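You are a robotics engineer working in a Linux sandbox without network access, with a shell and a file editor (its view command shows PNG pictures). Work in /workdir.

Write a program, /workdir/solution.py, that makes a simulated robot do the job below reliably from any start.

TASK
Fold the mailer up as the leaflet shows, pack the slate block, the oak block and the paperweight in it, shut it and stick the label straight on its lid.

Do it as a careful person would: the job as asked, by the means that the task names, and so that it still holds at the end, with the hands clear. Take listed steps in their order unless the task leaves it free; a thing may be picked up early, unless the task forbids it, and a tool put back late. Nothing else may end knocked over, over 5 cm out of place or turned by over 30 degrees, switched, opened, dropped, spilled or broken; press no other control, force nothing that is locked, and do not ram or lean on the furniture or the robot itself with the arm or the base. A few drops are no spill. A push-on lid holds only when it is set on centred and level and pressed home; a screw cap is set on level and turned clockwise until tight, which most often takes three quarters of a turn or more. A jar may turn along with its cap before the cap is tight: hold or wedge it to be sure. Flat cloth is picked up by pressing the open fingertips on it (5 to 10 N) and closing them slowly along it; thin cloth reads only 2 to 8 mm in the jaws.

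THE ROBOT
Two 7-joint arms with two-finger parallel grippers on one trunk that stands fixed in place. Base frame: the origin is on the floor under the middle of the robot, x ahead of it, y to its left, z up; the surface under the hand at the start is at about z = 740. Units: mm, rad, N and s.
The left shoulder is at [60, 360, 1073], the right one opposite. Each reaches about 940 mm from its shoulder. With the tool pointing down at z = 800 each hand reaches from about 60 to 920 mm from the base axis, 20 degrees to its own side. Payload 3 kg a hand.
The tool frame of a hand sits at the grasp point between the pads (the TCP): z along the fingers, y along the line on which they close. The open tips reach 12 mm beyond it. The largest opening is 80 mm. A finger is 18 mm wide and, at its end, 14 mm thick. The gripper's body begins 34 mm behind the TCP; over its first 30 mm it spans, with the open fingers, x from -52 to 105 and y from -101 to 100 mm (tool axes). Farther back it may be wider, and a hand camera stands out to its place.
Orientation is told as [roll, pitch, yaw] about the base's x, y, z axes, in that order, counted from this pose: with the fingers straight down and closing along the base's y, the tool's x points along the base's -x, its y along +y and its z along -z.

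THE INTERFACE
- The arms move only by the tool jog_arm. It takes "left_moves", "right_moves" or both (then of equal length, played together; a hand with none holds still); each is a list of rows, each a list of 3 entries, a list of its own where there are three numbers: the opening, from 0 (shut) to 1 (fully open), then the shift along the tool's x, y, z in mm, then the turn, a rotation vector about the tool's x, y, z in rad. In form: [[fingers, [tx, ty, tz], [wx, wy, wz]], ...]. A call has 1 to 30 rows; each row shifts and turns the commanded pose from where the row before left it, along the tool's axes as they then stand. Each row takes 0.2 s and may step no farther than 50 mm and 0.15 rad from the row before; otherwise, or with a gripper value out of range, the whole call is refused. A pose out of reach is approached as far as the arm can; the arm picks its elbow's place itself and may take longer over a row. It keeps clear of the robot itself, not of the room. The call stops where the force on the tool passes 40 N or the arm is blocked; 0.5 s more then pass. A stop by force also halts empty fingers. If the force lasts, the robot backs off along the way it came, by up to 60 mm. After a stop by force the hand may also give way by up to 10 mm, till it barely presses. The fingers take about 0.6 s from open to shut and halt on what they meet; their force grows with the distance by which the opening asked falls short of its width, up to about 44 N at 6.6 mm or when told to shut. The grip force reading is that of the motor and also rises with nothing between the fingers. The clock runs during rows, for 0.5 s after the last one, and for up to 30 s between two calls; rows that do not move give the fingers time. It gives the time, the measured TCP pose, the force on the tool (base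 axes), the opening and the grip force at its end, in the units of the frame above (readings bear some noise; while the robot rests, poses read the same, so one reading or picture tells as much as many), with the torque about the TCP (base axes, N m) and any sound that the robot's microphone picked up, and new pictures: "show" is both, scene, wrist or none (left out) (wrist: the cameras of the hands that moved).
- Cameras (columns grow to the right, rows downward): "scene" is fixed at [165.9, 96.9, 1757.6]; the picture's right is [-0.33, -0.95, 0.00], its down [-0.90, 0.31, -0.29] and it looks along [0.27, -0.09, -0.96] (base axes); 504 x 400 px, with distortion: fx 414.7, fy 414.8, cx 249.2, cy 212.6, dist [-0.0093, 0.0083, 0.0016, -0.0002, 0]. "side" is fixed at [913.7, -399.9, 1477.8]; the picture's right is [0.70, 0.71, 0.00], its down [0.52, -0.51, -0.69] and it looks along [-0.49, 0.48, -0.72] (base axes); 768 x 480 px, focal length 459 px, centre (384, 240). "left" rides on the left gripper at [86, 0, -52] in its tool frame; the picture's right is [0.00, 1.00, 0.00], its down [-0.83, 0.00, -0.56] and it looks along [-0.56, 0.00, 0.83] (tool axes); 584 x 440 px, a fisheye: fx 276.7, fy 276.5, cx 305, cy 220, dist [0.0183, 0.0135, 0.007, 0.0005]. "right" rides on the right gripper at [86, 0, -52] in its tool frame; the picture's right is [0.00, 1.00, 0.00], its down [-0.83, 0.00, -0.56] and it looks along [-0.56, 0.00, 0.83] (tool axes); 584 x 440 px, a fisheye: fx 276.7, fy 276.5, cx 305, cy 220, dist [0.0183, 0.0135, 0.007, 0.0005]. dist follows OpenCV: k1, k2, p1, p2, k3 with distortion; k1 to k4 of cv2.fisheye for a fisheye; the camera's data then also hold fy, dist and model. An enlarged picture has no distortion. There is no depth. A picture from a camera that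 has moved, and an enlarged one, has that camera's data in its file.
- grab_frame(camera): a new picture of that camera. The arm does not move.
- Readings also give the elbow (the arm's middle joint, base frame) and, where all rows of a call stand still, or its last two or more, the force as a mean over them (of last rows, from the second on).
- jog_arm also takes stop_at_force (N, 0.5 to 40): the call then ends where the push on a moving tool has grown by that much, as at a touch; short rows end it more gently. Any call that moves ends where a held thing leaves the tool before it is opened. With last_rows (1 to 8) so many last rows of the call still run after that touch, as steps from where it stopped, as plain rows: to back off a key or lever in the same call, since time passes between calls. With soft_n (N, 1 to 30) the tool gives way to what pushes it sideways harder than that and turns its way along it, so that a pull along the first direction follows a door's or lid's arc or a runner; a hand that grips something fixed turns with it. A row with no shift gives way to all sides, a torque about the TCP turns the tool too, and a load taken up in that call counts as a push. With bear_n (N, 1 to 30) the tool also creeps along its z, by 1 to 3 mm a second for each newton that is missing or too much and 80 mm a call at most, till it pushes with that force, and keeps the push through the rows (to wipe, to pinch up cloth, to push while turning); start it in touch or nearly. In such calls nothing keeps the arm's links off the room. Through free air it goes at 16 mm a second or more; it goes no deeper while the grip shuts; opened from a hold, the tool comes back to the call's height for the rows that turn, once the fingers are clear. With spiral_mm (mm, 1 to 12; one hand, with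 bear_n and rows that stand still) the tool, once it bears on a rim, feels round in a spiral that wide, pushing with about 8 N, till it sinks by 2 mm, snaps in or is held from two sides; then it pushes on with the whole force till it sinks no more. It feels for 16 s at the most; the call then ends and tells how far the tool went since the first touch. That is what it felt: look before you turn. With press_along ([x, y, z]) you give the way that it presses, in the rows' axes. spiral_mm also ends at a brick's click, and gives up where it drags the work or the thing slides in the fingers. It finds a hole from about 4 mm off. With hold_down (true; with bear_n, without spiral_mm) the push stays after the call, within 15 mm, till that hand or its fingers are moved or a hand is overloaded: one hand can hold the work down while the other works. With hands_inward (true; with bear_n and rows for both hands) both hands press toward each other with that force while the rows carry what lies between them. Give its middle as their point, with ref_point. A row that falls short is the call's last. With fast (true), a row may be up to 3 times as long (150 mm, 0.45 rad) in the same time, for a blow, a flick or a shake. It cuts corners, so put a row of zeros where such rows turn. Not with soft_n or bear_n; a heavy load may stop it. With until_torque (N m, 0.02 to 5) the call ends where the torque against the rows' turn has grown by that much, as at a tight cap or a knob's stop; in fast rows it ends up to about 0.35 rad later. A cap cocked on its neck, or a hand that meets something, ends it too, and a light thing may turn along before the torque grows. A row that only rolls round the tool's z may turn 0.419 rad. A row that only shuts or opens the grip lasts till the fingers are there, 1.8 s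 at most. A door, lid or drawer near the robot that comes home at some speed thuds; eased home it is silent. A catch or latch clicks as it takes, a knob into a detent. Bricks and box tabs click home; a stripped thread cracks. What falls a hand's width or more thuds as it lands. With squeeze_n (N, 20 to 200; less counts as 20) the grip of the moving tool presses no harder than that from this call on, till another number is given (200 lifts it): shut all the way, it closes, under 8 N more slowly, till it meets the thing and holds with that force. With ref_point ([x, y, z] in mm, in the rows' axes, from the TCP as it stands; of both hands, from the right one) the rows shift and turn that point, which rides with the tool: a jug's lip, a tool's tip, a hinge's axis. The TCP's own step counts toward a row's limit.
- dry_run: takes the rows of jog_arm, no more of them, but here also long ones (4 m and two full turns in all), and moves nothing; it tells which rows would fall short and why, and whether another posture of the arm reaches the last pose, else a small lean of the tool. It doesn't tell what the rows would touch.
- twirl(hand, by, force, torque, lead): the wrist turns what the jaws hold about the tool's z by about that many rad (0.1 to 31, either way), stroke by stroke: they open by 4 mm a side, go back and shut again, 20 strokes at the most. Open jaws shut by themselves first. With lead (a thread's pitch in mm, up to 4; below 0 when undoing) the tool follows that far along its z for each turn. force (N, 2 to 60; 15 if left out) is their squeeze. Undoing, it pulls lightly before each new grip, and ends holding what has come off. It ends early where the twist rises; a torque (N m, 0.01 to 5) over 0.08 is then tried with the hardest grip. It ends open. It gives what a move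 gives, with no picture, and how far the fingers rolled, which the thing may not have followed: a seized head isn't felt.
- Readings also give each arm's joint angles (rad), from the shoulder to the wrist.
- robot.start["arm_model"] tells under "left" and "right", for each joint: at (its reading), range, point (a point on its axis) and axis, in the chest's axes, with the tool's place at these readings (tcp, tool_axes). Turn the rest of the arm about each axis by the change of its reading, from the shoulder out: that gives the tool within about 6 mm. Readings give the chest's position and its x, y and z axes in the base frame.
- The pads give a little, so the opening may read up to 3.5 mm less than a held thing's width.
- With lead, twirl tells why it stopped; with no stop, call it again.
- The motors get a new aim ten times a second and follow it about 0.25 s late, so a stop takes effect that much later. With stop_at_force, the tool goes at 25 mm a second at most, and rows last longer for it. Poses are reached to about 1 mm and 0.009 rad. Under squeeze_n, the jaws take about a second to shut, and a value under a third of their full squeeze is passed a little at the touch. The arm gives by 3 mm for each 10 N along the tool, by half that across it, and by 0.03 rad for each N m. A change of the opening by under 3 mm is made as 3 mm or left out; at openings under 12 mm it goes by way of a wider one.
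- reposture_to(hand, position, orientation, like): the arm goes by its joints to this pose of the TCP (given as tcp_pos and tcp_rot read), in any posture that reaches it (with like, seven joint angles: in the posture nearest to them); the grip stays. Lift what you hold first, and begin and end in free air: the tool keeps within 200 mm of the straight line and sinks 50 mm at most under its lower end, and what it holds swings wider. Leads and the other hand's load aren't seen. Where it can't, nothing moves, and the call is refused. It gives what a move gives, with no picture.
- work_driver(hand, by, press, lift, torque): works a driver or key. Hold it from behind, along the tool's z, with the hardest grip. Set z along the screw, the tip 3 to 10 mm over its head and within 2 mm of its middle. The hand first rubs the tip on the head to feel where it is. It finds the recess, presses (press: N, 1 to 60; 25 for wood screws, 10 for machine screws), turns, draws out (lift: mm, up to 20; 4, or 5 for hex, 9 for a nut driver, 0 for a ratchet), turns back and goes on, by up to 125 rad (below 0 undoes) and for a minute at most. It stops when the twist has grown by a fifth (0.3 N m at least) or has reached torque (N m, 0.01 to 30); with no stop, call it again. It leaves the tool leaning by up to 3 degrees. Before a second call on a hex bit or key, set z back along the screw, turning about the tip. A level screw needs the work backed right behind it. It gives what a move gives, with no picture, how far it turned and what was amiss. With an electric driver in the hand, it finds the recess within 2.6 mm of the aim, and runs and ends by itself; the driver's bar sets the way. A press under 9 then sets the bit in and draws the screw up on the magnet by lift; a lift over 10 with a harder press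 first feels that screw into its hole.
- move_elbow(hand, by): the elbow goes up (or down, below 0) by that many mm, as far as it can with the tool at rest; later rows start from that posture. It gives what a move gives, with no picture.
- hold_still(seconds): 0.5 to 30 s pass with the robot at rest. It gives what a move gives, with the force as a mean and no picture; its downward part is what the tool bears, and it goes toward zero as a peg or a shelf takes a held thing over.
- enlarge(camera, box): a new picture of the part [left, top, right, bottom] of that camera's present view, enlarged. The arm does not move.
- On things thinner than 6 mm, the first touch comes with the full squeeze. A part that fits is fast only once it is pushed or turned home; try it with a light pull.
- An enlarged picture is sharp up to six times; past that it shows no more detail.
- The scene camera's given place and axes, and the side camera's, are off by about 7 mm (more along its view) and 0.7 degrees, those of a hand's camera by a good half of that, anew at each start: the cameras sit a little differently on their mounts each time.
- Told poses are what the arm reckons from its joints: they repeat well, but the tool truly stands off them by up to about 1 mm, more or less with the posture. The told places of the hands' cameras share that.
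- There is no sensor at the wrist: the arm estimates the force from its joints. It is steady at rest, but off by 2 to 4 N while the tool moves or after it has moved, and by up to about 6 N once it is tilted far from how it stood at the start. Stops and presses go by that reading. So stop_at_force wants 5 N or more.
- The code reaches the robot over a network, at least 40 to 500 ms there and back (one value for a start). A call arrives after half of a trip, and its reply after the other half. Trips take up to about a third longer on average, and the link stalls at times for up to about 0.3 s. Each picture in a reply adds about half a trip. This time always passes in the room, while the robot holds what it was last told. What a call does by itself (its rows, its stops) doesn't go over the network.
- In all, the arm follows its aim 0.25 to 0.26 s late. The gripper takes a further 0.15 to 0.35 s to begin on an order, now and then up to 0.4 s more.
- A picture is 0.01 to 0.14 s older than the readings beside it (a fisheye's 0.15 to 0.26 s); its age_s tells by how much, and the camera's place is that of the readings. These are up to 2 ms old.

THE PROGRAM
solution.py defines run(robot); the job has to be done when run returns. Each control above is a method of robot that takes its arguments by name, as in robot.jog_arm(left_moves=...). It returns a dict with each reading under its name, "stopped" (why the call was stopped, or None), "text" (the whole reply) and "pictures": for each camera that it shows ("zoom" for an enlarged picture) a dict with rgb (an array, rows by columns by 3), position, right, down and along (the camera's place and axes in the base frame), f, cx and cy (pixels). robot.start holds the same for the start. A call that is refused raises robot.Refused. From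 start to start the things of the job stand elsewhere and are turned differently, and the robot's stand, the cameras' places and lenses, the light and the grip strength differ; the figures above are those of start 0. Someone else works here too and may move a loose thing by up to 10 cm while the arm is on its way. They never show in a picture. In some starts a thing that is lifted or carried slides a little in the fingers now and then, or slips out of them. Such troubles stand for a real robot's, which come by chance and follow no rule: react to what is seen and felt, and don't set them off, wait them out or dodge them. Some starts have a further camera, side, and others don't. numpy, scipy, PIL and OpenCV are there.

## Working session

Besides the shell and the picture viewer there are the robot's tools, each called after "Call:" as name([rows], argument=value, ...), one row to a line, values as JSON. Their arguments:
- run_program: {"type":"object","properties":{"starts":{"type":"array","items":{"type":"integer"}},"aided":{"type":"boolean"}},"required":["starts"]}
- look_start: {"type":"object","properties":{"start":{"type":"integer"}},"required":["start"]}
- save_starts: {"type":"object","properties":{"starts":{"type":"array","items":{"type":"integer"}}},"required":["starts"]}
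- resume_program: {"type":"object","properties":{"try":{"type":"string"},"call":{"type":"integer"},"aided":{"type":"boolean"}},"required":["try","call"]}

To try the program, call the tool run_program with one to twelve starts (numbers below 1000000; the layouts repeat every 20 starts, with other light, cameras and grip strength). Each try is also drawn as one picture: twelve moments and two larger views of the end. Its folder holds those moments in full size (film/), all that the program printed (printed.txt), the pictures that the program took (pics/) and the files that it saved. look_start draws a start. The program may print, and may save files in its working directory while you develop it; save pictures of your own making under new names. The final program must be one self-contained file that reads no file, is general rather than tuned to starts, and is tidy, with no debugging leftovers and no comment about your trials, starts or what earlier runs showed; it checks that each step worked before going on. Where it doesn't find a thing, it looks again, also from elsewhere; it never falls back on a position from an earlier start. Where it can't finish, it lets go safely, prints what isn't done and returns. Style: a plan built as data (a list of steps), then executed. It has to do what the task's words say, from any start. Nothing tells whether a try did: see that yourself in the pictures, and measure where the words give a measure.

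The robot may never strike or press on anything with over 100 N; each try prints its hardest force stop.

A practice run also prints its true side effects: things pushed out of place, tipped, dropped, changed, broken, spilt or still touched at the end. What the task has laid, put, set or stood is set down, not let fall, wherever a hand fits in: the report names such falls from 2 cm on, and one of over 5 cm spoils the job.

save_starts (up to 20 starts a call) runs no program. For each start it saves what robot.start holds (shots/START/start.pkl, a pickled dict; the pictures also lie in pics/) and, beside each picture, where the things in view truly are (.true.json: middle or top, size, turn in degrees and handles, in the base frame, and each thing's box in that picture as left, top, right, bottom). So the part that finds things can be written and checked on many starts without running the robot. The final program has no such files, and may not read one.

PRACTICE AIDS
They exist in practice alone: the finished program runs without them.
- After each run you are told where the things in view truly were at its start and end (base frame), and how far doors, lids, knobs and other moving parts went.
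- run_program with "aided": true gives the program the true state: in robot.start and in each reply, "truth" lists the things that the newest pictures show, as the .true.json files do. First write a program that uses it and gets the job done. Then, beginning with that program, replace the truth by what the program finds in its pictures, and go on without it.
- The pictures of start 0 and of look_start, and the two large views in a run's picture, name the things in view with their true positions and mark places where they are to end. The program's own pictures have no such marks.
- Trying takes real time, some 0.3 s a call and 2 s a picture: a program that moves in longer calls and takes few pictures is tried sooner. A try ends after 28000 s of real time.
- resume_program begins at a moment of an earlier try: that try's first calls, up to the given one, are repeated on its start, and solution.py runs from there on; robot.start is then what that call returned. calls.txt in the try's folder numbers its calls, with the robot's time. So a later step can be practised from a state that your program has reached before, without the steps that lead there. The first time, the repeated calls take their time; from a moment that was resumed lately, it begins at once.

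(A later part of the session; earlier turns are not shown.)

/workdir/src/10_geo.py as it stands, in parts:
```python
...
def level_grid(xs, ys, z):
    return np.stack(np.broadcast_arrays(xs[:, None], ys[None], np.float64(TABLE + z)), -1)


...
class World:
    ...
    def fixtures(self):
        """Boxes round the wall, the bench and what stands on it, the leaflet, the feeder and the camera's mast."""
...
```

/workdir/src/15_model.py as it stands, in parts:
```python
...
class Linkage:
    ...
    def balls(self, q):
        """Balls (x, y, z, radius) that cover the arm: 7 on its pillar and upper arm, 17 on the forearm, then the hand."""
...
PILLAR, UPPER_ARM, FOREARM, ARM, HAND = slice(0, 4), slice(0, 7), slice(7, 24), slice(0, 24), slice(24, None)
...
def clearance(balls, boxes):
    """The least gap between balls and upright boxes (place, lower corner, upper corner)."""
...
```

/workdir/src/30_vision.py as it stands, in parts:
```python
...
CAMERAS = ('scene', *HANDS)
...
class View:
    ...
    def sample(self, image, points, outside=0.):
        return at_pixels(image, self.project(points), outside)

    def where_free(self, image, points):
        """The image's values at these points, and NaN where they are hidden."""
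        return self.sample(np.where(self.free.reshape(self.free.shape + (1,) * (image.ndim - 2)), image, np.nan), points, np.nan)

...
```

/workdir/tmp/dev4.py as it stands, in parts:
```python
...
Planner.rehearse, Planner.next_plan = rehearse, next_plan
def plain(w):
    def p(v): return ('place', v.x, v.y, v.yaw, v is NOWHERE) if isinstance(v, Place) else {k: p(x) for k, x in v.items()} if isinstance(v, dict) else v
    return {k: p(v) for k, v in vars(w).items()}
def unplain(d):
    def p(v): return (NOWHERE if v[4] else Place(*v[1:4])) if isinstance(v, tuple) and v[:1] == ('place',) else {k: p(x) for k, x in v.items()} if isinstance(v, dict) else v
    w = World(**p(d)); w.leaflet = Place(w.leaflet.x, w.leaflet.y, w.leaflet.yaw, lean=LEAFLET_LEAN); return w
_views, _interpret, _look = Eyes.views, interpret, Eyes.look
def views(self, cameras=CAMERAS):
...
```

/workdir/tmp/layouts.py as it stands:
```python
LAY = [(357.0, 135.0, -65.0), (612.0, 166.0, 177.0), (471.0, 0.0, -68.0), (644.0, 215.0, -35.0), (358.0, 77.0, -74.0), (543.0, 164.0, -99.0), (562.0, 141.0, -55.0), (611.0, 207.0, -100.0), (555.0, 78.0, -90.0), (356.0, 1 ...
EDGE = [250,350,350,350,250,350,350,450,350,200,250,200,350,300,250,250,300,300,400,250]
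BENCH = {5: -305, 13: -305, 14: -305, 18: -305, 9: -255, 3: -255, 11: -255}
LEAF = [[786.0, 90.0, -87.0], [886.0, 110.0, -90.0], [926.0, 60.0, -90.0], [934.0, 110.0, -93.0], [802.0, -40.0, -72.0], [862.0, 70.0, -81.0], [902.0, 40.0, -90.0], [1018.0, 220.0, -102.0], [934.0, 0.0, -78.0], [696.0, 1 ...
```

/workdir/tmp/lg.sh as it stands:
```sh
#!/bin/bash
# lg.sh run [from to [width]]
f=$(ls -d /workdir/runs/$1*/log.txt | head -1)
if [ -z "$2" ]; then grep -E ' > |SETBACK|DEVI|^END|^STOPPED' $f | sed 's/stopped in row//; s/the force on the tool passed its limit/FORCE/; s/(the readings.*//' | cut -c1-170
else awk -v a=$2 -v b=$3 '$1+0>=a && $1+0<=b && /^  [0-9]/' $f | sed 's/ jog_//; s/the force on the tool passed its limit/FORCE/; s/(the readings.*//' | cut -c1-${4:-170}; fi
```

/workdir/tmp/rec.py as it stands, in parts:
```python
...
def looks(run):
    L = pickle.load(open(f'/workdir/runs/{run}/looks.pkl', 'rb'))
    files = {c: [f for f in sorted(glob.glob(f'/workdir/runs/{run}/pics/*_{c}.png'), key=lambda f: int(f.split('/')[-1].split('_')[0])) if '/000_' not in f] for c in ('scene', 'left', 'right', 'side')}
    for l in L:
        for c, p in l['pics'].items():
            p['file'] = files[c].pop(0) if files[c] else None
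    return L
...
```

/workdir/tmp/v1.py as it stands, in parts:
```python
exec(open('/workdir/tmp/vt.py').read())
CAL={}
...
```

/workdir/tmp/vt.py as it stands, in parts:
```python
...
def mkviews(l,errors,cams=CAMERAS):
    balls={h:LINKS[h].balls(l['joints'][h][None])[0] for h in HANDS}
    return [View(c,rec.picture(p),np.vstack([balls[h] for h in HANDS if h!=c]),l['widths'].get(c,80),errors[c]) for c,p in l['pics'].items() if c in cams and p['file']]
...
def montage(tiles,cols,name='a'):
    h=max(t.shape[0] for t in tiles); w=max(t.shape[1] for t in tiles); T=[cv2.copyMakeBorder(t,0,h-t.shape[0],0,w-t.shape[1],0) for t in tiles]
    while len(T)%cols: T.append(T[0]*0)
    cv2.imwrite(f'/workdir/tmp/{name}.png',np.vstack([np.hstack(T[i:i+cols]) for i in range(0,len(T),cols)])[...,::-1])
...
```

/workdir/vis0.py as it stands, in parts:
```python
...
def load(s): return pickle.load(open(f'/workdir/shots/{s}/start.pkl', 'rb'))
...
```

View /workdir/runs/085_start3/film.png

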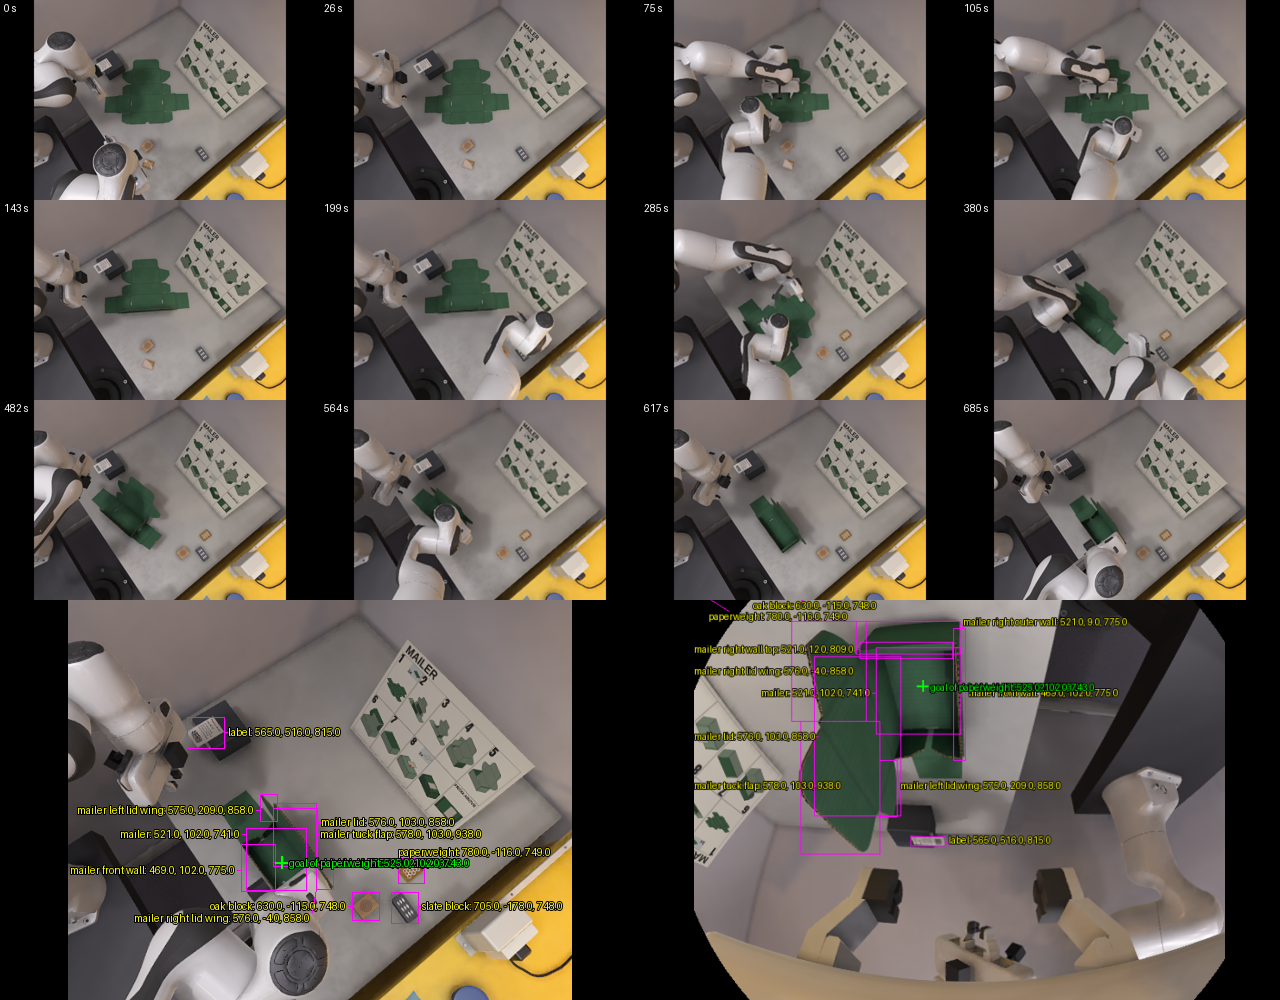

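```bash
cd /workdir && ls -lrt --time-style=+%T runs/085_start1/w*.pkl | awk '{printf "%s %s | ", $6, $7}' | sed 's/runs.085_start1.//g'; echo; cat > tmp/t1.py <<'EOF'
exec(open('/workdir/tmp/vt.py').read())
src=open('/workdir/tmp/dev4.py').read(); exec(src[src.index('def plain'):src.index('_views, _interpret')])
w=unplain(pickle.load(open('runs/085_start3/w311.pkl','rb'))['world']); print(w.edge,w.bench,w.leaflet.x,w.leaflet.y,w.leaflet.yaw)
L=LINKS['left']
for q in ([-2.19, 0.56, 2.16, 2.56, 0.2, 1.0, 0.12],[-2.27, 0.72, 2.28, 2.65, -0.15, 0.97, -0.43],[-2.4, 0.78, 2.43, 2.71, -0.3, 0.94, -0.86]):
    b=L.balls(np.array([q]))[0]; print([round(float(clearance(b[FOREARM],[f]))) for f in w.fixtures()],[round(float(clearance(b[UPPER_ARM],[f]))) for f in w.fixtures()]); print(b[4:14].round().tolist())
EOF
python3 tmp/t1.py
```

```text
22:44:32 w21.pkl | 22:44:56 w49.pkl | 22:45:22 w78.pkl | 22:45:43 w99.pkl | 22:46:00 w120.pkl | 22:46:19 w135.pkl | 22:47:02 w180.pkl | 22:47:33 w199.pkl | 22:47:51 w213.pkl | 22:48:29 w250.pkl | 22:48:51 w271.pkl | 22:49:29 w307.pkl | 22:50:13 w345.pkl | 22:50:37 w367.pkl | 22:51:20 w402.pkl | 22:52:48 w416.pkl | 22:53:11 w437.pkl | 22:53:34 w459.pkl | 22:54:01 w481.pkl | 22:54:43 w509.pkl | 22:55:02 w527.pkl | 22:55:30 w552.pkl | 22:55:55 w575.pkl | 22:56:08 w589.pkl | 22:56:41 w627.pkl | 23:15:08 w665.pkl | 
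350.0 -225.0 926.0 80.0 -87
[58, 663, 691, 545, 348, 417] [111, 589, 834, 770, 420, 325]
[[31.0, 401.0, 1153.0, 62.0], [-3.0, 449.0, 1247.0, 62.0], [-37.0, 497.0, 1341.0, 62.0], [39.0, 456.0, 1389.0, 58.0], [41.0, 505.0, 1365.0, 58.0], [44.0, 554.0, 1341.0, 58.0], [228.0, 478.0, 1329.0, 60.0], [166.0, 487.0, 1341.0, 60.0], [104.0, 496.0, 1353.0, 60.0], [41.0, 505.0, 1365.0, 60.0]]
[36, 652, 703, 591, 392, 425] [88, 589, 834, 770, 420, 325]
[[20.0, 408.0, 1144.0, 62.0], [-27.0, 464.0, 1228.0, 62.0], [-74.0, 520.0, 1311.0, 62.0], [-7.0, 482.0, 1374.0, 58.0], [-0.0, 529.0, 1346.0, 58.0], [7.0, 576.0, 1319.0, 58.0], [187.0, 489.0, 1327.0, 60.0], [125.0, 502.0, 1333.0, 60.0], [62.0, 515.0, 1340.0, 60.0], [-0.0, 529.0, 1346.0, 60.0]]
[44, 644, 711, 628, 425, 406] [98, 589, 834, 770, 420, 325]
[[11.0, 405.0, 1141.0, 62.0], [-46.0, 458.0, 1219.0, 62.0], [-104.0, 510.0, 1298.0, 62.0], [-44.0, 472.0, 1367.0, 58.0], [-35.0, 520.0, 1342.0, 58.0], [-25.0, 568.0, 1316.0, 58.0], [153.0, 479.0, 1333.0, 60.0], [91.0, 492.0, 1336.0, 60.0], [28.0, 506.0, 1339.0, 60.0], [-35.0, 520.0, 1342.0, 60.0]]
```

```bash
cd /workdir && cat tmp/layouts.py | cut -c1-400; cat tmp/rec.py; python3 - <<'EOF'
import pickle,glob
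exec(open('/workdir/tmp/layouts.py').read())
for r in sorted(glob.glob('runs/085*')):
    f=sorted(glob.glob(r+'/w*.pkl'))[0]; w=pickle.load(open(f,'rb'))['world']; print(r,w['edge'],w['bench'],w['leaflet'])
EOF
ls runs/085_start3/pics | head -30
```

```text
LAY = [(357.0, 135.0, -65.0), (612.0, 166.0, 177.0), (471.0, 0.0, -68.0), (644.0, 215.0, -35.0), (358.0, 77.0, -74.0), (543.0, 164.0, -99.0), (562.0, 141.0, -55.0), (611.0, 207.0, -100.0), (555.0, 78.0, -90.0), (356.0, 194.0, -97.0), (387.0, 94.0, -128.0), (350.0, 243.0, -115.0), (484.0, 141.0, -129.0), (459.0, 174.0, 150.0), (364.0, 50.0, -78.0), (375.0, 118.0, -120.0), (525.0, 28.0, -2.0), (535.
EDGE = [250,350,350,350,250,350,350,450,350,200,250,200,350,300,250,250,300,300,400,250]
BENCH = {5: -305, 13: -305, 14: -305, 18: -305, 9: -255, 3: -255, 11: -255}
LEAF = [[786.0, 90.0, -87.0], [886.0, 110.0, -90.0], [926.0, 60.0, -90.0], [934.0, 110.0, -93.0], [802.0, -40.0, -72.0], [862.0, 70.0, -81.0], [902.0, 40.0, -90.0], [1018.0, 220.0, -102.0], [934.0, 0.0, -78.0], [696.0, 120.0, -96.0], [842.0, 50.0, -69.0], [816.0, 100.0, -96.0], [886.0, -10.0, -84.0], [812.0, 70.0, -87.0], [826.0, 50.0, -90.0], [790.0, 145.0, -96.0], [836.0, 0.0, -93.0], [900.0, 0.
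"""recorded looks of a run"""
import pickle, glob, json, cv2, numpy as np
def looks(run):
    L = pickle.load(open(f'/workdir/runs/{run}/looks.pkl', 'rb'))
    files = {c: [f for f in sorted(glob.glob(f'/workdir/runs/{run}/pics/*_{c}.png'), key=lambda f: int(f.split('/')[-1].split('_')[0])) if '/000_' not in f] for c in ('scene', 'left', 'right', 'side')}
    for l in L:
        for c, p in l['pics'].items():
            p['file'] = files[c].pop(0) if files[c] else None
    return L
def picture(p):
    q = dict(p); q['rgb'] = cv2.imread(p['file'])[..., ::-1].copy(); return q
runs/085_start1 355.0 -355.0 ('place', np.float64(891.0), np.float64(120.0), -90, False)
runs/085_start2 355.0 -355.0 ('place', np.float64(931.0), np.float64(40.0), -87, False)
runs/085_start3 350.0 -225.0 ('place', np.float64(926.0), np.float64(80.0), -87, False)
runs/085_start5 350.0 -300.0 ('place', np.float64(862.0), np.float64(70.0), -81, False)
000_left.json
000_left.png
000_right.json
000_right.png
000_scene.json
000_scene.png
000_side.json
000_side.png
001_scene.json
001_scene.png
002_left.json
002_left.png
003_right.json
003_right.png
009_left.json
009_left.png
010_right.json
010_right.png
017_left.json
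017_left.png
018_right.json
018_right.png
022_scene.json
022_scene.png
023_left.json
023_left.png
024_right.json
024_right.png
056_scene.json
056_scene.png
```

```bash
cd /workdir && cat > tmp/v6.py <<'EOF'
exec(open('/workdir/tmp/vt.py').read())
L=rec.looks('085_start3'); E={c:np.zeros(6) for c in CAMERAS}
V=mkviews(L[3],E); tiles=[]
xs,ys=np.arange(300,950,2.),np.arange(-450,750,2.)
for v in V:
    g=level_grid(xs,ys,0); im=v.sample(v.rgb*(.6+.4*v.free[...,None]),g)
    im=np.uint8(np.clip(im,0,255)); 
    for y in (-255,640): im[::6,int((y+450)/2)]=(255,0,0)
    tiles.append(im[::-1,::-1])
    p=np.nan_to_num(v.where_free(np.clip(v.pallor,-.55,-.15),g),nan=-.6); tiles.append(np.uint8(np.dstack([(p+.6)/.45*255]*3))[::-1,::-1])
montage([np.ascontiguousarray(t) for t in tiles],2)
EOF
python3 tmp/v6.py
```

```text
(no output)
```

View /workdir/tmp/a.png

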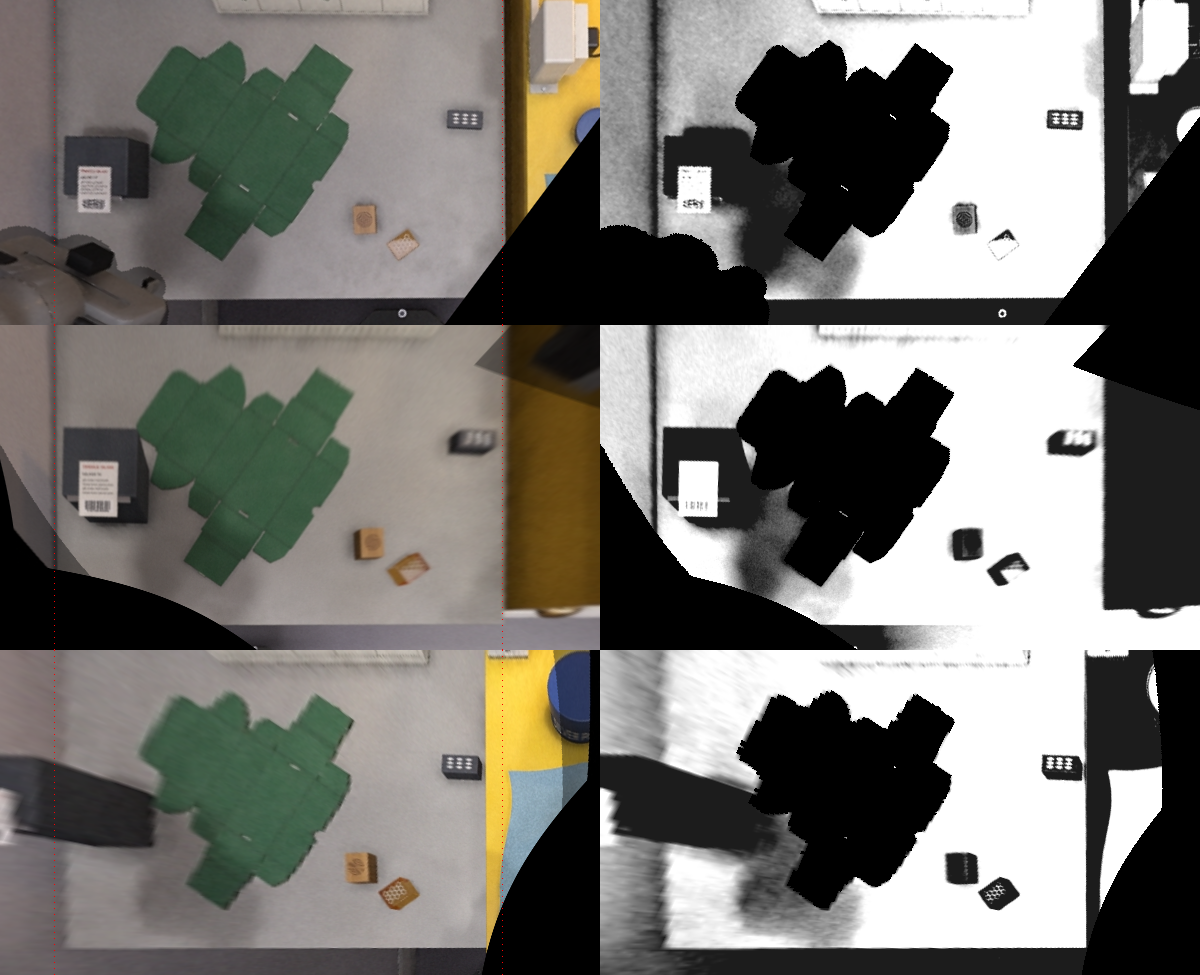

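```bash
cd /workdir && ls -lrt --time-style=+%T runs/085_start1/pics/*.png | tail -9 | awk '{printf "%s %s | ", $6, $7}' | sed 's/runs.085_start1.pics.//g'; echo; ls -lrt --time-style=+%T runs/085_start2/w*.pkl | tail -4| awk '{printf "%s %s | ", $6, $7}'; echo;  tmp/lg.sh 085_start1 628 700 150 | sed 's/\[[^]]*\] m/m/'; grep -E 'label_under|look ' runs/085_start1/log.txt | tail -5
```

```text
00:00:00 009_right.png | 00:00:00 008_left.png | 00:00:00 003_right.png | 00:00:00 002_left.png | 00:00:00 001_scene.png | 00:00:00 000_side.png | 00:00:00 000_scene.png | 00:00:00 000_right.png | 00:00:00 000_left.png | 
22:55:15 runs/085_start2/w528.pkl | 22:55:26 runs/085_start2/w542.pkl | 22:55:59 runs/085_start2/w580.pkl | 23:12:52 runs/085_start2/w618.pkl | 
  628 1R repo t=1189 m[480, -27, 741],-87,0 l[2,1,0]w80 r[0,0,0]w80
  629 1R repo t=1191 m[480, -27, 741],-87,0 l[0,3,2]w80 r[0,0,1]w80
  630 1R t=1193 m[480, -27, 741],-87,0 l[1,1,1]w30@[-457.1,114.2,153.3] r[0,0,0]w80
  632 3M t=1195 m[480, -27, 741],-87,0 l[1,2,0]w30@[-454.0,131.2,113.3] r[-1,0,1]w80
  633 4M t=1197 m[480, -27, 741],-87,0 l[2,2,3]w30@[-453.4,154.7,79.0] r[-1,0,0]w80
  634 5M t=1200 m[480, -27, 741],-87,0 l[2,2,3]w30@[-452.3,161.6,101.5] r[-1,0,0]w80
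  635 6M t=1202 m[480, -27, 741],-87,0 l[0,2,2]w0@[-452.1,161.9,101.3] r[0,1,1]w80
  636 8M t=1205 m[480, -27, 741],-87,0 l[1,2,3]w0@[-451.2,184.5,157.8] r[0,0,1]w80
  637 9M t=1207 m[480, -27, 741],-87,0 l[0,1,2]w0@[-452.8,144.4,222.1] r[-1,0,0]w80
  639 12R repo t=1209 m[480, -27, 741],-87,0 l[0,2,2]w0 r[-1,0,0]w80
  640 12R repo t=1211 m[480, -27, 741],-87,0 l[0,0,1]w0 r[-1,0,-1]w80
  641 12R repo t=1213 m[480, -27, 741],-87,0 l[2,0,2]w0 r[-1,0,0]w80
  642 12R t=1215 m[480, -27, 741],-87,0 l[1,2,2]w0@[14.7,-12.3,161.7] r[-1,0,0]w80
  643 13M t=1220 m[479, -27, 741],-87,0 l[2,3,2]w0@[15.0,-33.3,92.1] r[-1,0,0]w80
  644 14R repo t=1222 m[479, -27, 741],-87,0 l[3,2,2]w0 r[0,2,1]w80
  645 14R repo t=1224 m[479, -27, 741],-87,0 l[2,2,1]w0 r[0,1,2]w80
  646 14R t=1226 m[479, -27, 741],-87,0 l[1,1,1]w0 r[0,1,0]w16@[31.5,59.5,111.4]
  647 15M t=1228 m[479, -27, 741],-87,0 l[1,2,1]w0 r[-1,2,1]w16@[19.0,34.2,91.6]
  648 16T t=1230 m[479, -27, 741],-87,0 l[2,1,1]w0 r[0,2,1]w16@[19.0,34.6,84.9]
  649 17P t=1230 m[479, -27, 741],-87,0 l[1,1,1]w0 r[2,3,-7]w16@[18.8,34.7,84.7]
  650 18M t=1231 m[479, -27, 741],-87,0 l[1,2,3]w16@[14.8,-28.2,98.5] r[1,3,-6]w16
  651 19M t=1235 m[479, -27, 741],-87,0 l[0,2,4]w16@[14.9,-59.3,98.6] r[0,2,-6]w16
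  652 20M t=1237 m[479, -27, 741],-87,0 l[1,1,3]w16@[52.0,-121.4,156.6] r[0,2,-6]w16
  653 21M t=1239 m[479, -27, 741],-87,0 l[1,1,3]w16 r[1,0,2]w16@[19.0,33.6,98.9]
  654 22M t=1240 m[479, -27, 741],-87,0 l[0,1,3]w16 r[1,1,1]w16@[55.8,111.0,170.1]
  655 24R t=1242 m[479, -27, 741],-87,0 l[1,1,3]w16@[51.9,-121.5,301.0] r[1,1,1]w16
  656 24R repo t=1244 m[479, -27, 741],-87,0 l[0,2,1]w16 r[2,0,2]w16
  657 24R repo t=1246 m[479, -27, 741],-87,0 l[0,2,-1]w16 r[0,0,2]w16
  658 24R t=1247 m[479, -27, 741],-87,0 l[0,0,1]w80@[-348.8,-30.6,319.8] r[0,0,2]w16
  659 25R t=1249 m[479, -27, 741],-87,0 l[1,0,2]w80 r[0,2,2]w16@[56.2,110.6,300.1]
  660 25R repo t=1251 m[479, -27, 741],-87,0 l[0,2,1]w80 r[-1,1,1]w16
  661 25R repo t=1253 m[479, -27, 741],-87,0 l[-1,1,1]w80 r[-2,-1,1]w16
  662 25R t=1256 m[479, -27, 741],-87,0 l[-1,1,1]w80 r[-2,-1,1]w80@[260.0,-62.8,319.9]
  666 1R repo t=1262 m[479, -27, 741],-87,0 l[0,1,1]w80 r[-2,0,1]w80
  667 1R repo t=1264 m[479, -27, 741],-87,0 l[1,0,1]w80 r[-1,0,1]w80
  668 1R repo t=1266 m[479, -27, 741],-87,0 l[1,2,2]w80 r[0,1,1]w80
  669 1R t=1269 m[479, -27, 741],-87,0 l[0,2,0]w16@[14.0,14.5,107.1] r[0,1,1]w80
  670 2M t=1270 m[479, -27, 741],-87,0 l[0,2,1]w16@[14.2,14.7,89.0] r[0,1,2]w80
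  671 3T t=1271 m[479, -27, 741],-87,0 l[-1,0,1]w16@[14.1,14.8,82.6] r[0,1,2]w80
  672 4P t=1272 m[479, -27, 741],-87,0 l[1,0,-6]w16@[14.2,14.9,82.5] r[-1,1,2]w80
  673 5M t=1273 m[479, -27, 741],-87,0 l[0,0,2]w16@[14.2,15.6,89.3] r[0,1,2]w80
  674 6M t=1274 m[479, -27, 741],-87,0 l[-1,2,1]w16@[13.8,-0.6,89.8] r[-1,1,2]w80
  675 7T t=1276 m[479, -27, 741],-87,0 l[-1,1,1]w16@[14.6,-1.5,81.9] r[-1,0,1]w80
  676 8P t=1277 m[479, -27, 741],-87,0 l[2,1,-6]w16@[14.6,-1.1,81.8] r[-1,0,1]w80
  677 9M t=1278 m[479, -27, 741],-87,0 l[-1,0,2]w16@[14.0,-0.3,88.7] r[-1,0,1]w80
  678 10M t=1279 m[479, -27, 741],-87,0 l[0,1,1]w16@[14.1,-16.5,88.5] r[-1,0,1]w80
  679 11T t=1281 m[479, -27, 741],-87,0 l[0,1,1]w16@[14.1,-16.1,81.1] r[-1,0,1]w80
  680 12P t=1282 m[479, -27, 741],-87,0 l[2,-1,-6]w16@[14.2,-16.1,81.0] r[-1,0,1]w80
  681 12P t=1282 m[479, -27, 741],-87,0 l[2,-2,-8]w16@[14.3,-16.2,80.8] r[-1,0,1]w80
  682 12P t=1283 m[479, -27, 741],-87,0 l[1,2,-7]w16@[14.3,-16.2,80.9] r[-1,0,1]w80
  683 13M t=1284 m[479, -27, 741],-87,0 l[1,0,2]w16@[13.4,-17.0,88.0] r[-1,0,1]w80
  684 14M t=1286 m[479, -27, 741],-87,0 l[0,0,2]w16@[13.7,-33.3,88.1] r[-1,0,1]w80
  685 15T t=1287 m[479, -27, 741],-87,0 l[0,1,1]w16@[13.9,-33.6,80.0] r[0,0,1]w80
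  686 16P t=1288 m[479, -27, 741],-87,0 l[1,0,-5]w16@[14.1,-33.5,80.0] r[0,0,1]w80
  687 17M t=1289 m[479, -27, 741],-87,0 l[-1,0,0]w16@[14.7,-33.0,87.2] r[0,0,1]w80
  688 18M t=1291 m[479, -27, 741],-87,0 l[1,1,-1]w16@[13.6,30.9,88.8] r[0,0,1]w80
  689 19T t=1293 m[479, -27, 741],-87,0 l[1,1,0]w16@[14.1,31.0,83.1] r[0,0,1]w80
  690 20P t=1294 m[479, -27, 741],-87,0 l[3,-1,-7]w16@[14.2,31.0,83.0] r[0,0,1]w80
  691 20P t=1295 m[479, -27, 741],-87,0 l[1,1,-8]w16@[14.2,31.0,83.0] r[0,0,1]w80
  692 21M t=1296 m[479, -27, 741],-87,0 l[0,3,3]w16@[13.9,30.5,89.7] r[0,0,1]w80
  693 23R t=1298 m[479, -27, 741],-87,0 l[1,1,3]w16@[13.8,30.4,299.9] r[0,1,1]w80
  694 23R repo t=1300 m[479, -27, 741],-87,0 l[0,1,1]w16 r[0,0,2]w80
  695 23R repo t=1302 m[479, -27, 741],-87,0 l[2,2,0]w16 r[-1,0,1]w80
  696 23R repo t=1304 m[479, -27, 741],-87,0 l[0,1,1]w16 r[0,0,1]w80
  697 23R t=1305 m[479, -27, 741],-87,0 l[0,2,1]w80@[-349.2,-31.4,319.7] r[0,1,0]w80
   look 33 {} feeder (640,435,-90) filled 0 label None {'s': '(471,24,3)', 'o': '(475,-15,-177)', 'p': '(477,-63,2)', 'l': '(641,435,-90)'}
   label_under 34 (640,435,-90) -> (641,433,-90) (641,435,-90)
   label_under 35 (641,433,-90) -> None (628,434,-90)
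   look 36 {} feeder (640,435,-90) filled 4858 label (480,-41,-87) {'s': '(470,24,3)', 'o': '(474,-15,-177)', 'p': '(476,-63,2)', 'l': '(480,-41,-87)'}
   look 37 {} feeder (640,435,-90) filled 4856 label (480,-41,-87) {'s': '(471,24,3)', 'o': '(474,-15,-177)', 'p': '(476,-63,2)', 'l': '(480,-41,-87)'}
```

```bash
cd /workdir && cat tmp/fake3.py; cat fakeall.sh; cat tmp/ed.py; tail -3 tmp/layouts.py | cut -c1-100; head -c 600 tmp/model.py; grep -n "def explain" -A22 tmp/*.py | head -40
```

```text
"""kinematic stand-in for checks of planning: python3 tmp/fake3.py layouts..."""
import sys, glob, os
sys.path.insert(0, '/workdir'); os.chdir('/workdir/tmp')
import vis0
exec(''.join(open(f).read() for f in sorted(glob.glob('/workdir/src/[1-6]*.py')) if 'vision' not in f) + open('/workdir/tmp/dev3.py').read() + open('/workdir/tmp/model.py').read() + open('/workdir/tmp/aided.py').read())
class Fake:
    class Refused(Exception): pass
    def __init__(s, n):
        s.start = vis0.load(n); s.r = dict(s.start); s.K = {h: Linkage(s.start, h) for h in HANDS}; s.r['text'] = ''; s.r['stopped'] = None
    def put(s, h, q, p, R):
        s.r[h + '_joint angles'] = q; s.r[h + '_tcp_pos'] = p; s.r[h + '_tcp_rot'] = Rotation.from_matrix(R @ DOWN).as_euler('xyz')
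    def jog_arm(s, **kw):
        s.r['stopped'] = None
        for h in HANDS:
            p, R = vec(*s.r[h + '_tcp_pos']), Rotation.from_euler('xyz', s.r[h + '_tcp_rot']).as_matrix() @ DOWN; q = vec(*s.r[h + '_joint angles'])
            for o, d, w in kw.get(h + '_moves', []):
                assert np.linalg.norm(d) <= 50 and np.linalg.norm(w) <= .15
                p = p + R @ d; R = R @ Rotation.from_rotvec(w).as_matrix(); q = s.K[h].follow(q[None], p, R)[0][0]; s.r['t'] += .2 / sum(k.endswith('moves') for k in kw)
            s.put(h, q, p, R)
        s.r['t'] += .7; return dict(s.r)
    def reposture_to(s, hand, position, orientation, like):
        s.r['stopped'] = None; s.r['t'] += 3
        s.put(hand, vec(*like), vec(*position), Rotation.from_euler('xyz', orientation).as_matrix() @ DOWN); return dict(s.r)
    def hold_still(s, seconds): s.r['t'] += seconds; return dict(s.r)
def world_of(n):
    T = vis0.truth(n)
    return World(place_of(T['mailer']), dict.fromkeys(PANELS, 0.), {b: place_of(T[b]) for b in BLOCKS}, place_of(T['label']), EDGE[n], BENCH.get(n, -355), Place(*LEAF[n], lean=27))
class Eyes:
    def __init__(s, *a): pass
    def survey(s, job): job.world = world_of(N); job.go_to_lookouts(); return job.world
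    def look(s, job, before, hoped, expected): return hoped
Arms.call = _call; LOUD[0] = True
Job.call = lambda s, f: None
Job.press = lambda s, *a: None
Job.touch = lambda s, h, p: s.move({h: [p]}, 5)
if __name__ == '__main__':
    for N in map(int, sys.argv[1:]):
        LOG = open(f'/workdir/tmp/fake_{N}.log', 'w'); print('--- layout', N); run(Fake(N))
#!/bin/bash
cd /workdir; export OMP_NUM_THREADS=1 OPENBLAS_NUM_THREADS=1
for n in ${@:-$(seq 0 19)}; do echo $n; done | xargs -P 2 -I{} sh -c 'python3 tmp/fake3.py {} > tmp/fake_{}.out 2>&1'
def sub(f,a,b,n=1):
    f=f if '/' in f else __import__('glob').glob(f'/workdir/src/{f}_*.py')[0]
    s=open(f).read(); assert a in s,(f,a[:80]); assert n==0 or s.count(a)==n,(f,s.count(a),a[:80]); open(f,'w').write(s.replace(a,b))
def between(f,a,b,new):
    f=f if '/' in f else __import__('glob').glob(f'/workdir/src/{f}_*.py')[0]
    s=open(f).read(); i=s.index(a); j=s.index(b,i+1) if b else len(s); open(f,'w').write(s[:i]+new+s[j:])
EDGE = [250,350,350,350,250,350,350,450,350,200,250,200,350,300,250,250,300,300,400,250]
BENCH = {5: -305, 13: -305, 14: -305, 18: -305, 9: -255, 3: -255, 11: -255}
LEAF = [[786.0, 90.0, -87.0], [886.0, 110.0, -90.0], [926.0, 60.0, -90.0], [934.0, 110.0, -93.0], [8
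MODEL = b'\x80\x04\x95\xad\x06\x00\x00\x00\x00\x00\x00}\x94(\x8c\x04left\x94}\x94(\x8c\x02at\x94]\x94(G?\xd0\x12\xd7s\x18\xfcPG\xbf\xc8\xd2\n\xfa/\x05\xa7G?\xb9\xb11e\xd3\x99pG@\x03\xf98\x9bR\x00~G?\x9a\xa2]\x8dy\xd0\xa6G?\xea\xd1\xcc\x10\x0ej\xfdG?\xd5D\x91)\x88\x8f\x86e\x8c\x05range\x94]\x94(]\x94(G\xc0\x06\xe6\x12\x83\x90B\xd9G@\x06\xe6\x12\x83\x90B\xd9e]\x94(G\xbf\xfb\xa5e\x7f\xb6\x99\x85G?\xfb\xa5e\x7f\xb6\x99\x85e]\x94(G\xc0\x06\xe6\x12\x83\x90B\xd9G@\x06\xe6\x12\x83\x90B\xd9e]\x94(G?\xba\xce\xee\x0f<\xb3\xe5G@\x08K\x82\x7f\xa1\xa0\xcfe]\x94(G\xc0\x06\xe6\x12\x83\x90B\xd9G@\x06\xe6\x12\xtmp/dev2.py:71:def explain(job, steps, postures, boxes, cloud):
tmp/dev2.py-72-    """which margin is the least on each leg"""
tmp/dev2.py-73-    r = Rehearsal(steps, job.arms.aim); out = []; now = job.arms.joints(); tracks = {h: [None] * len(r.frames) for h in HANDS}; legs = []
tmp/dev2.py-74-    for hand, index, first in r.legs:
tmp/dev2.py-75-        L = job.linkages[hand]; q = (now[hand] if index is None else postures[index])[None]; q0 = q[0]; qs = []; worst = 0
tmp/dev2.py-76-        for i, pose in enumerate(r.poses_of(hand, first)):
tmp/dev2.py-77-            a, miss = L.follow(q, *pose[:2]); worst = max(worst, abs(a - q).max() / .7, miss[0] / 25); q = a; qs.append(q[0]); tracks[hand][first + i] = q[0]
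tmp/dev2.py-78-        legs.append((hand, index, first, np.array(qs), worst, now[hand])); now[hand] = q[0]
tmp/dev2.py-79-    for hand, index, first, qs, worst, before in legs:
tmp/dev2.py-80-        L = job.linkages[hand]; o = HANDS[hand == 'left']; ob = job.linkages[o].balls(np.array(tracks[o][first:first + len(qs)]))
tmp/dev2.py-81-        def parts(qs, sl, ob):
tmp/dev2.py-82-            b = L.balls(qs); s = np.minimum(qs - L.range[:, 0], L.range[:, 1] - qs).min(0)
tmp/dev2.py-83-            d = {f'q{s.argmin() + 1}': 200 * s.min(), 'straight': 200 * (qs[:, 3].min() - .55), 'cloud': cloud_clearance(b[:, sl], cloud).min(), 'table': (b[:, sl, 2] - b[:, sl, 3]).min() - TABLE,
tmp/dev2.py-84-                 'self': gap(b[:, UPPER_ARM], b[:, FOREARM.stop - 5:]).min() - 20, 'other': (gap_between_arms(b, ob) if sl == FOREARM else gap(b, ob)).min() - 15}
tmp/dev2.py-85-            d.update({f'box{i}': clearance(b[:, sl], [x]).min() for i, x in enumerate(boxes)}); return d
tmp/dev2.py-86-        d = parts(qs, FOREARM, ob); d['strain'] = 80 * (1 - worst); d['hands'] = gap(L.balls(qs)[:, 24:39], ob[:, 24:39]).min()
tmp/dev2.py-87-        if index is not None: d.update({'way ' + k: v for k, v in parts(np.linspace(before, qs[0], 7)[1:-1], slice(7, None), ob[:1]).items()})
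tmp/dev2.py-88-        low = {k: round(v) for k, v in d.items() if v < 25}
tmp/dev2.py-89-        if low: out.append(f'{hand}{index} {low} q={qs[0].round(1).tolist()}')
tmp/dev2.py-90-    return out
--
tmp/model.py:2:def explain(job, steps, postures, boxes, cloud):
tmp/model.py-3-    """which margin is the least on each leg"""
tmp/model.py-4-    r = Rehearsal(steps, job.arms.aim); out = []; now = job.arms.joints(); tracks = {h: [None] * len(r.frames) for h in HANDS}; legs = []
tmp/model.py-5-    for hand, index, first in r.legs:
tmp/model.py-6-        L = job.linkages[hand]; q = (now[hand] if index is None else postures[index])[None]; q0 = q[0]; qs = []; worst = 0
tmp/model.py-7-        for i, pose in enumerate(r.poses_of(hand, first)):
tmp/model.py-8-            a, miss = L.follow(q, *pose[:2]); worst = max(worst, abs(a - q).max() / .7, miss[0] / 25); q = a; qs.append(q[0]); tracks[hand][first + i] = q[0]
tmp/model.py-9-        legs.append((hand, index, first, np.array(qs), worst, now[hand])); now[hand] = q[0]
tmp/model.py-10-    for hand, index, first, qs, worst, before in legs:
tmp/model.py-11-        L = job.linkages[hand]; o = HANDS[hand == 'left']; ob = job.linkages[o].balls(np.array(tracks[o][first:first + len(qs)]))
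tmp/model.py-12-        def parts(qs, sl, ob):
tmp/model.py-13-            b = L.balls(qs); s = np.minimum(qs - L.range[:, 0], L.range[:, 1] - qs).min(0)
tmp/model.py-14-            d = {f'q{s.argmin() + 1}': 200 * s.min(), 'straight': 200 * (qs[:, 3].min() - .55), 'cloud': cloud_clearance(b[:, sl], cloud).min(), 'table': (b[:, sl, 2] - b[:, sl, 3]).min() - TABLE,
tmp/model.py-15-                 'self': gap(b[:, UPPER_ARM], b[:, FOREARM.stop - 5:]).min() - 20, 'other': (gap_between_arms(b, ob) if sl == FOREARM else gap(b, ob)).min() - 15}
tmp/model.py-16-            d.update({f'box{i}': clearance(b[:, sl], [x]).min() for i, x in enumerate(boxes)}); return d
tmp/model.py-17-        d = parts(qs, FOREARM, ob); d['strain'] = 80 * (1 - worst); d['sv'] = 300 * (L.agility(qs).min() - .07); d['hands'] = gap(L.balls(qs)[:, 24:39], ob[:, 24:39]).min()
tmp/model.py-18-        if index is not None: d.update({'way ' + k: v for k, v in parts(np.linspace(before, qs[0], 7)[1:-1], slice(7, None), ob[:1]).items()})
tmp/model.py-19-        low = {k: round(v) for k, v in d.items() if v < 25}
tmp/model.py-20-        if low: out.append(f'{hand}{index} {low} q={qs[0].round(1).tolist()}')
```

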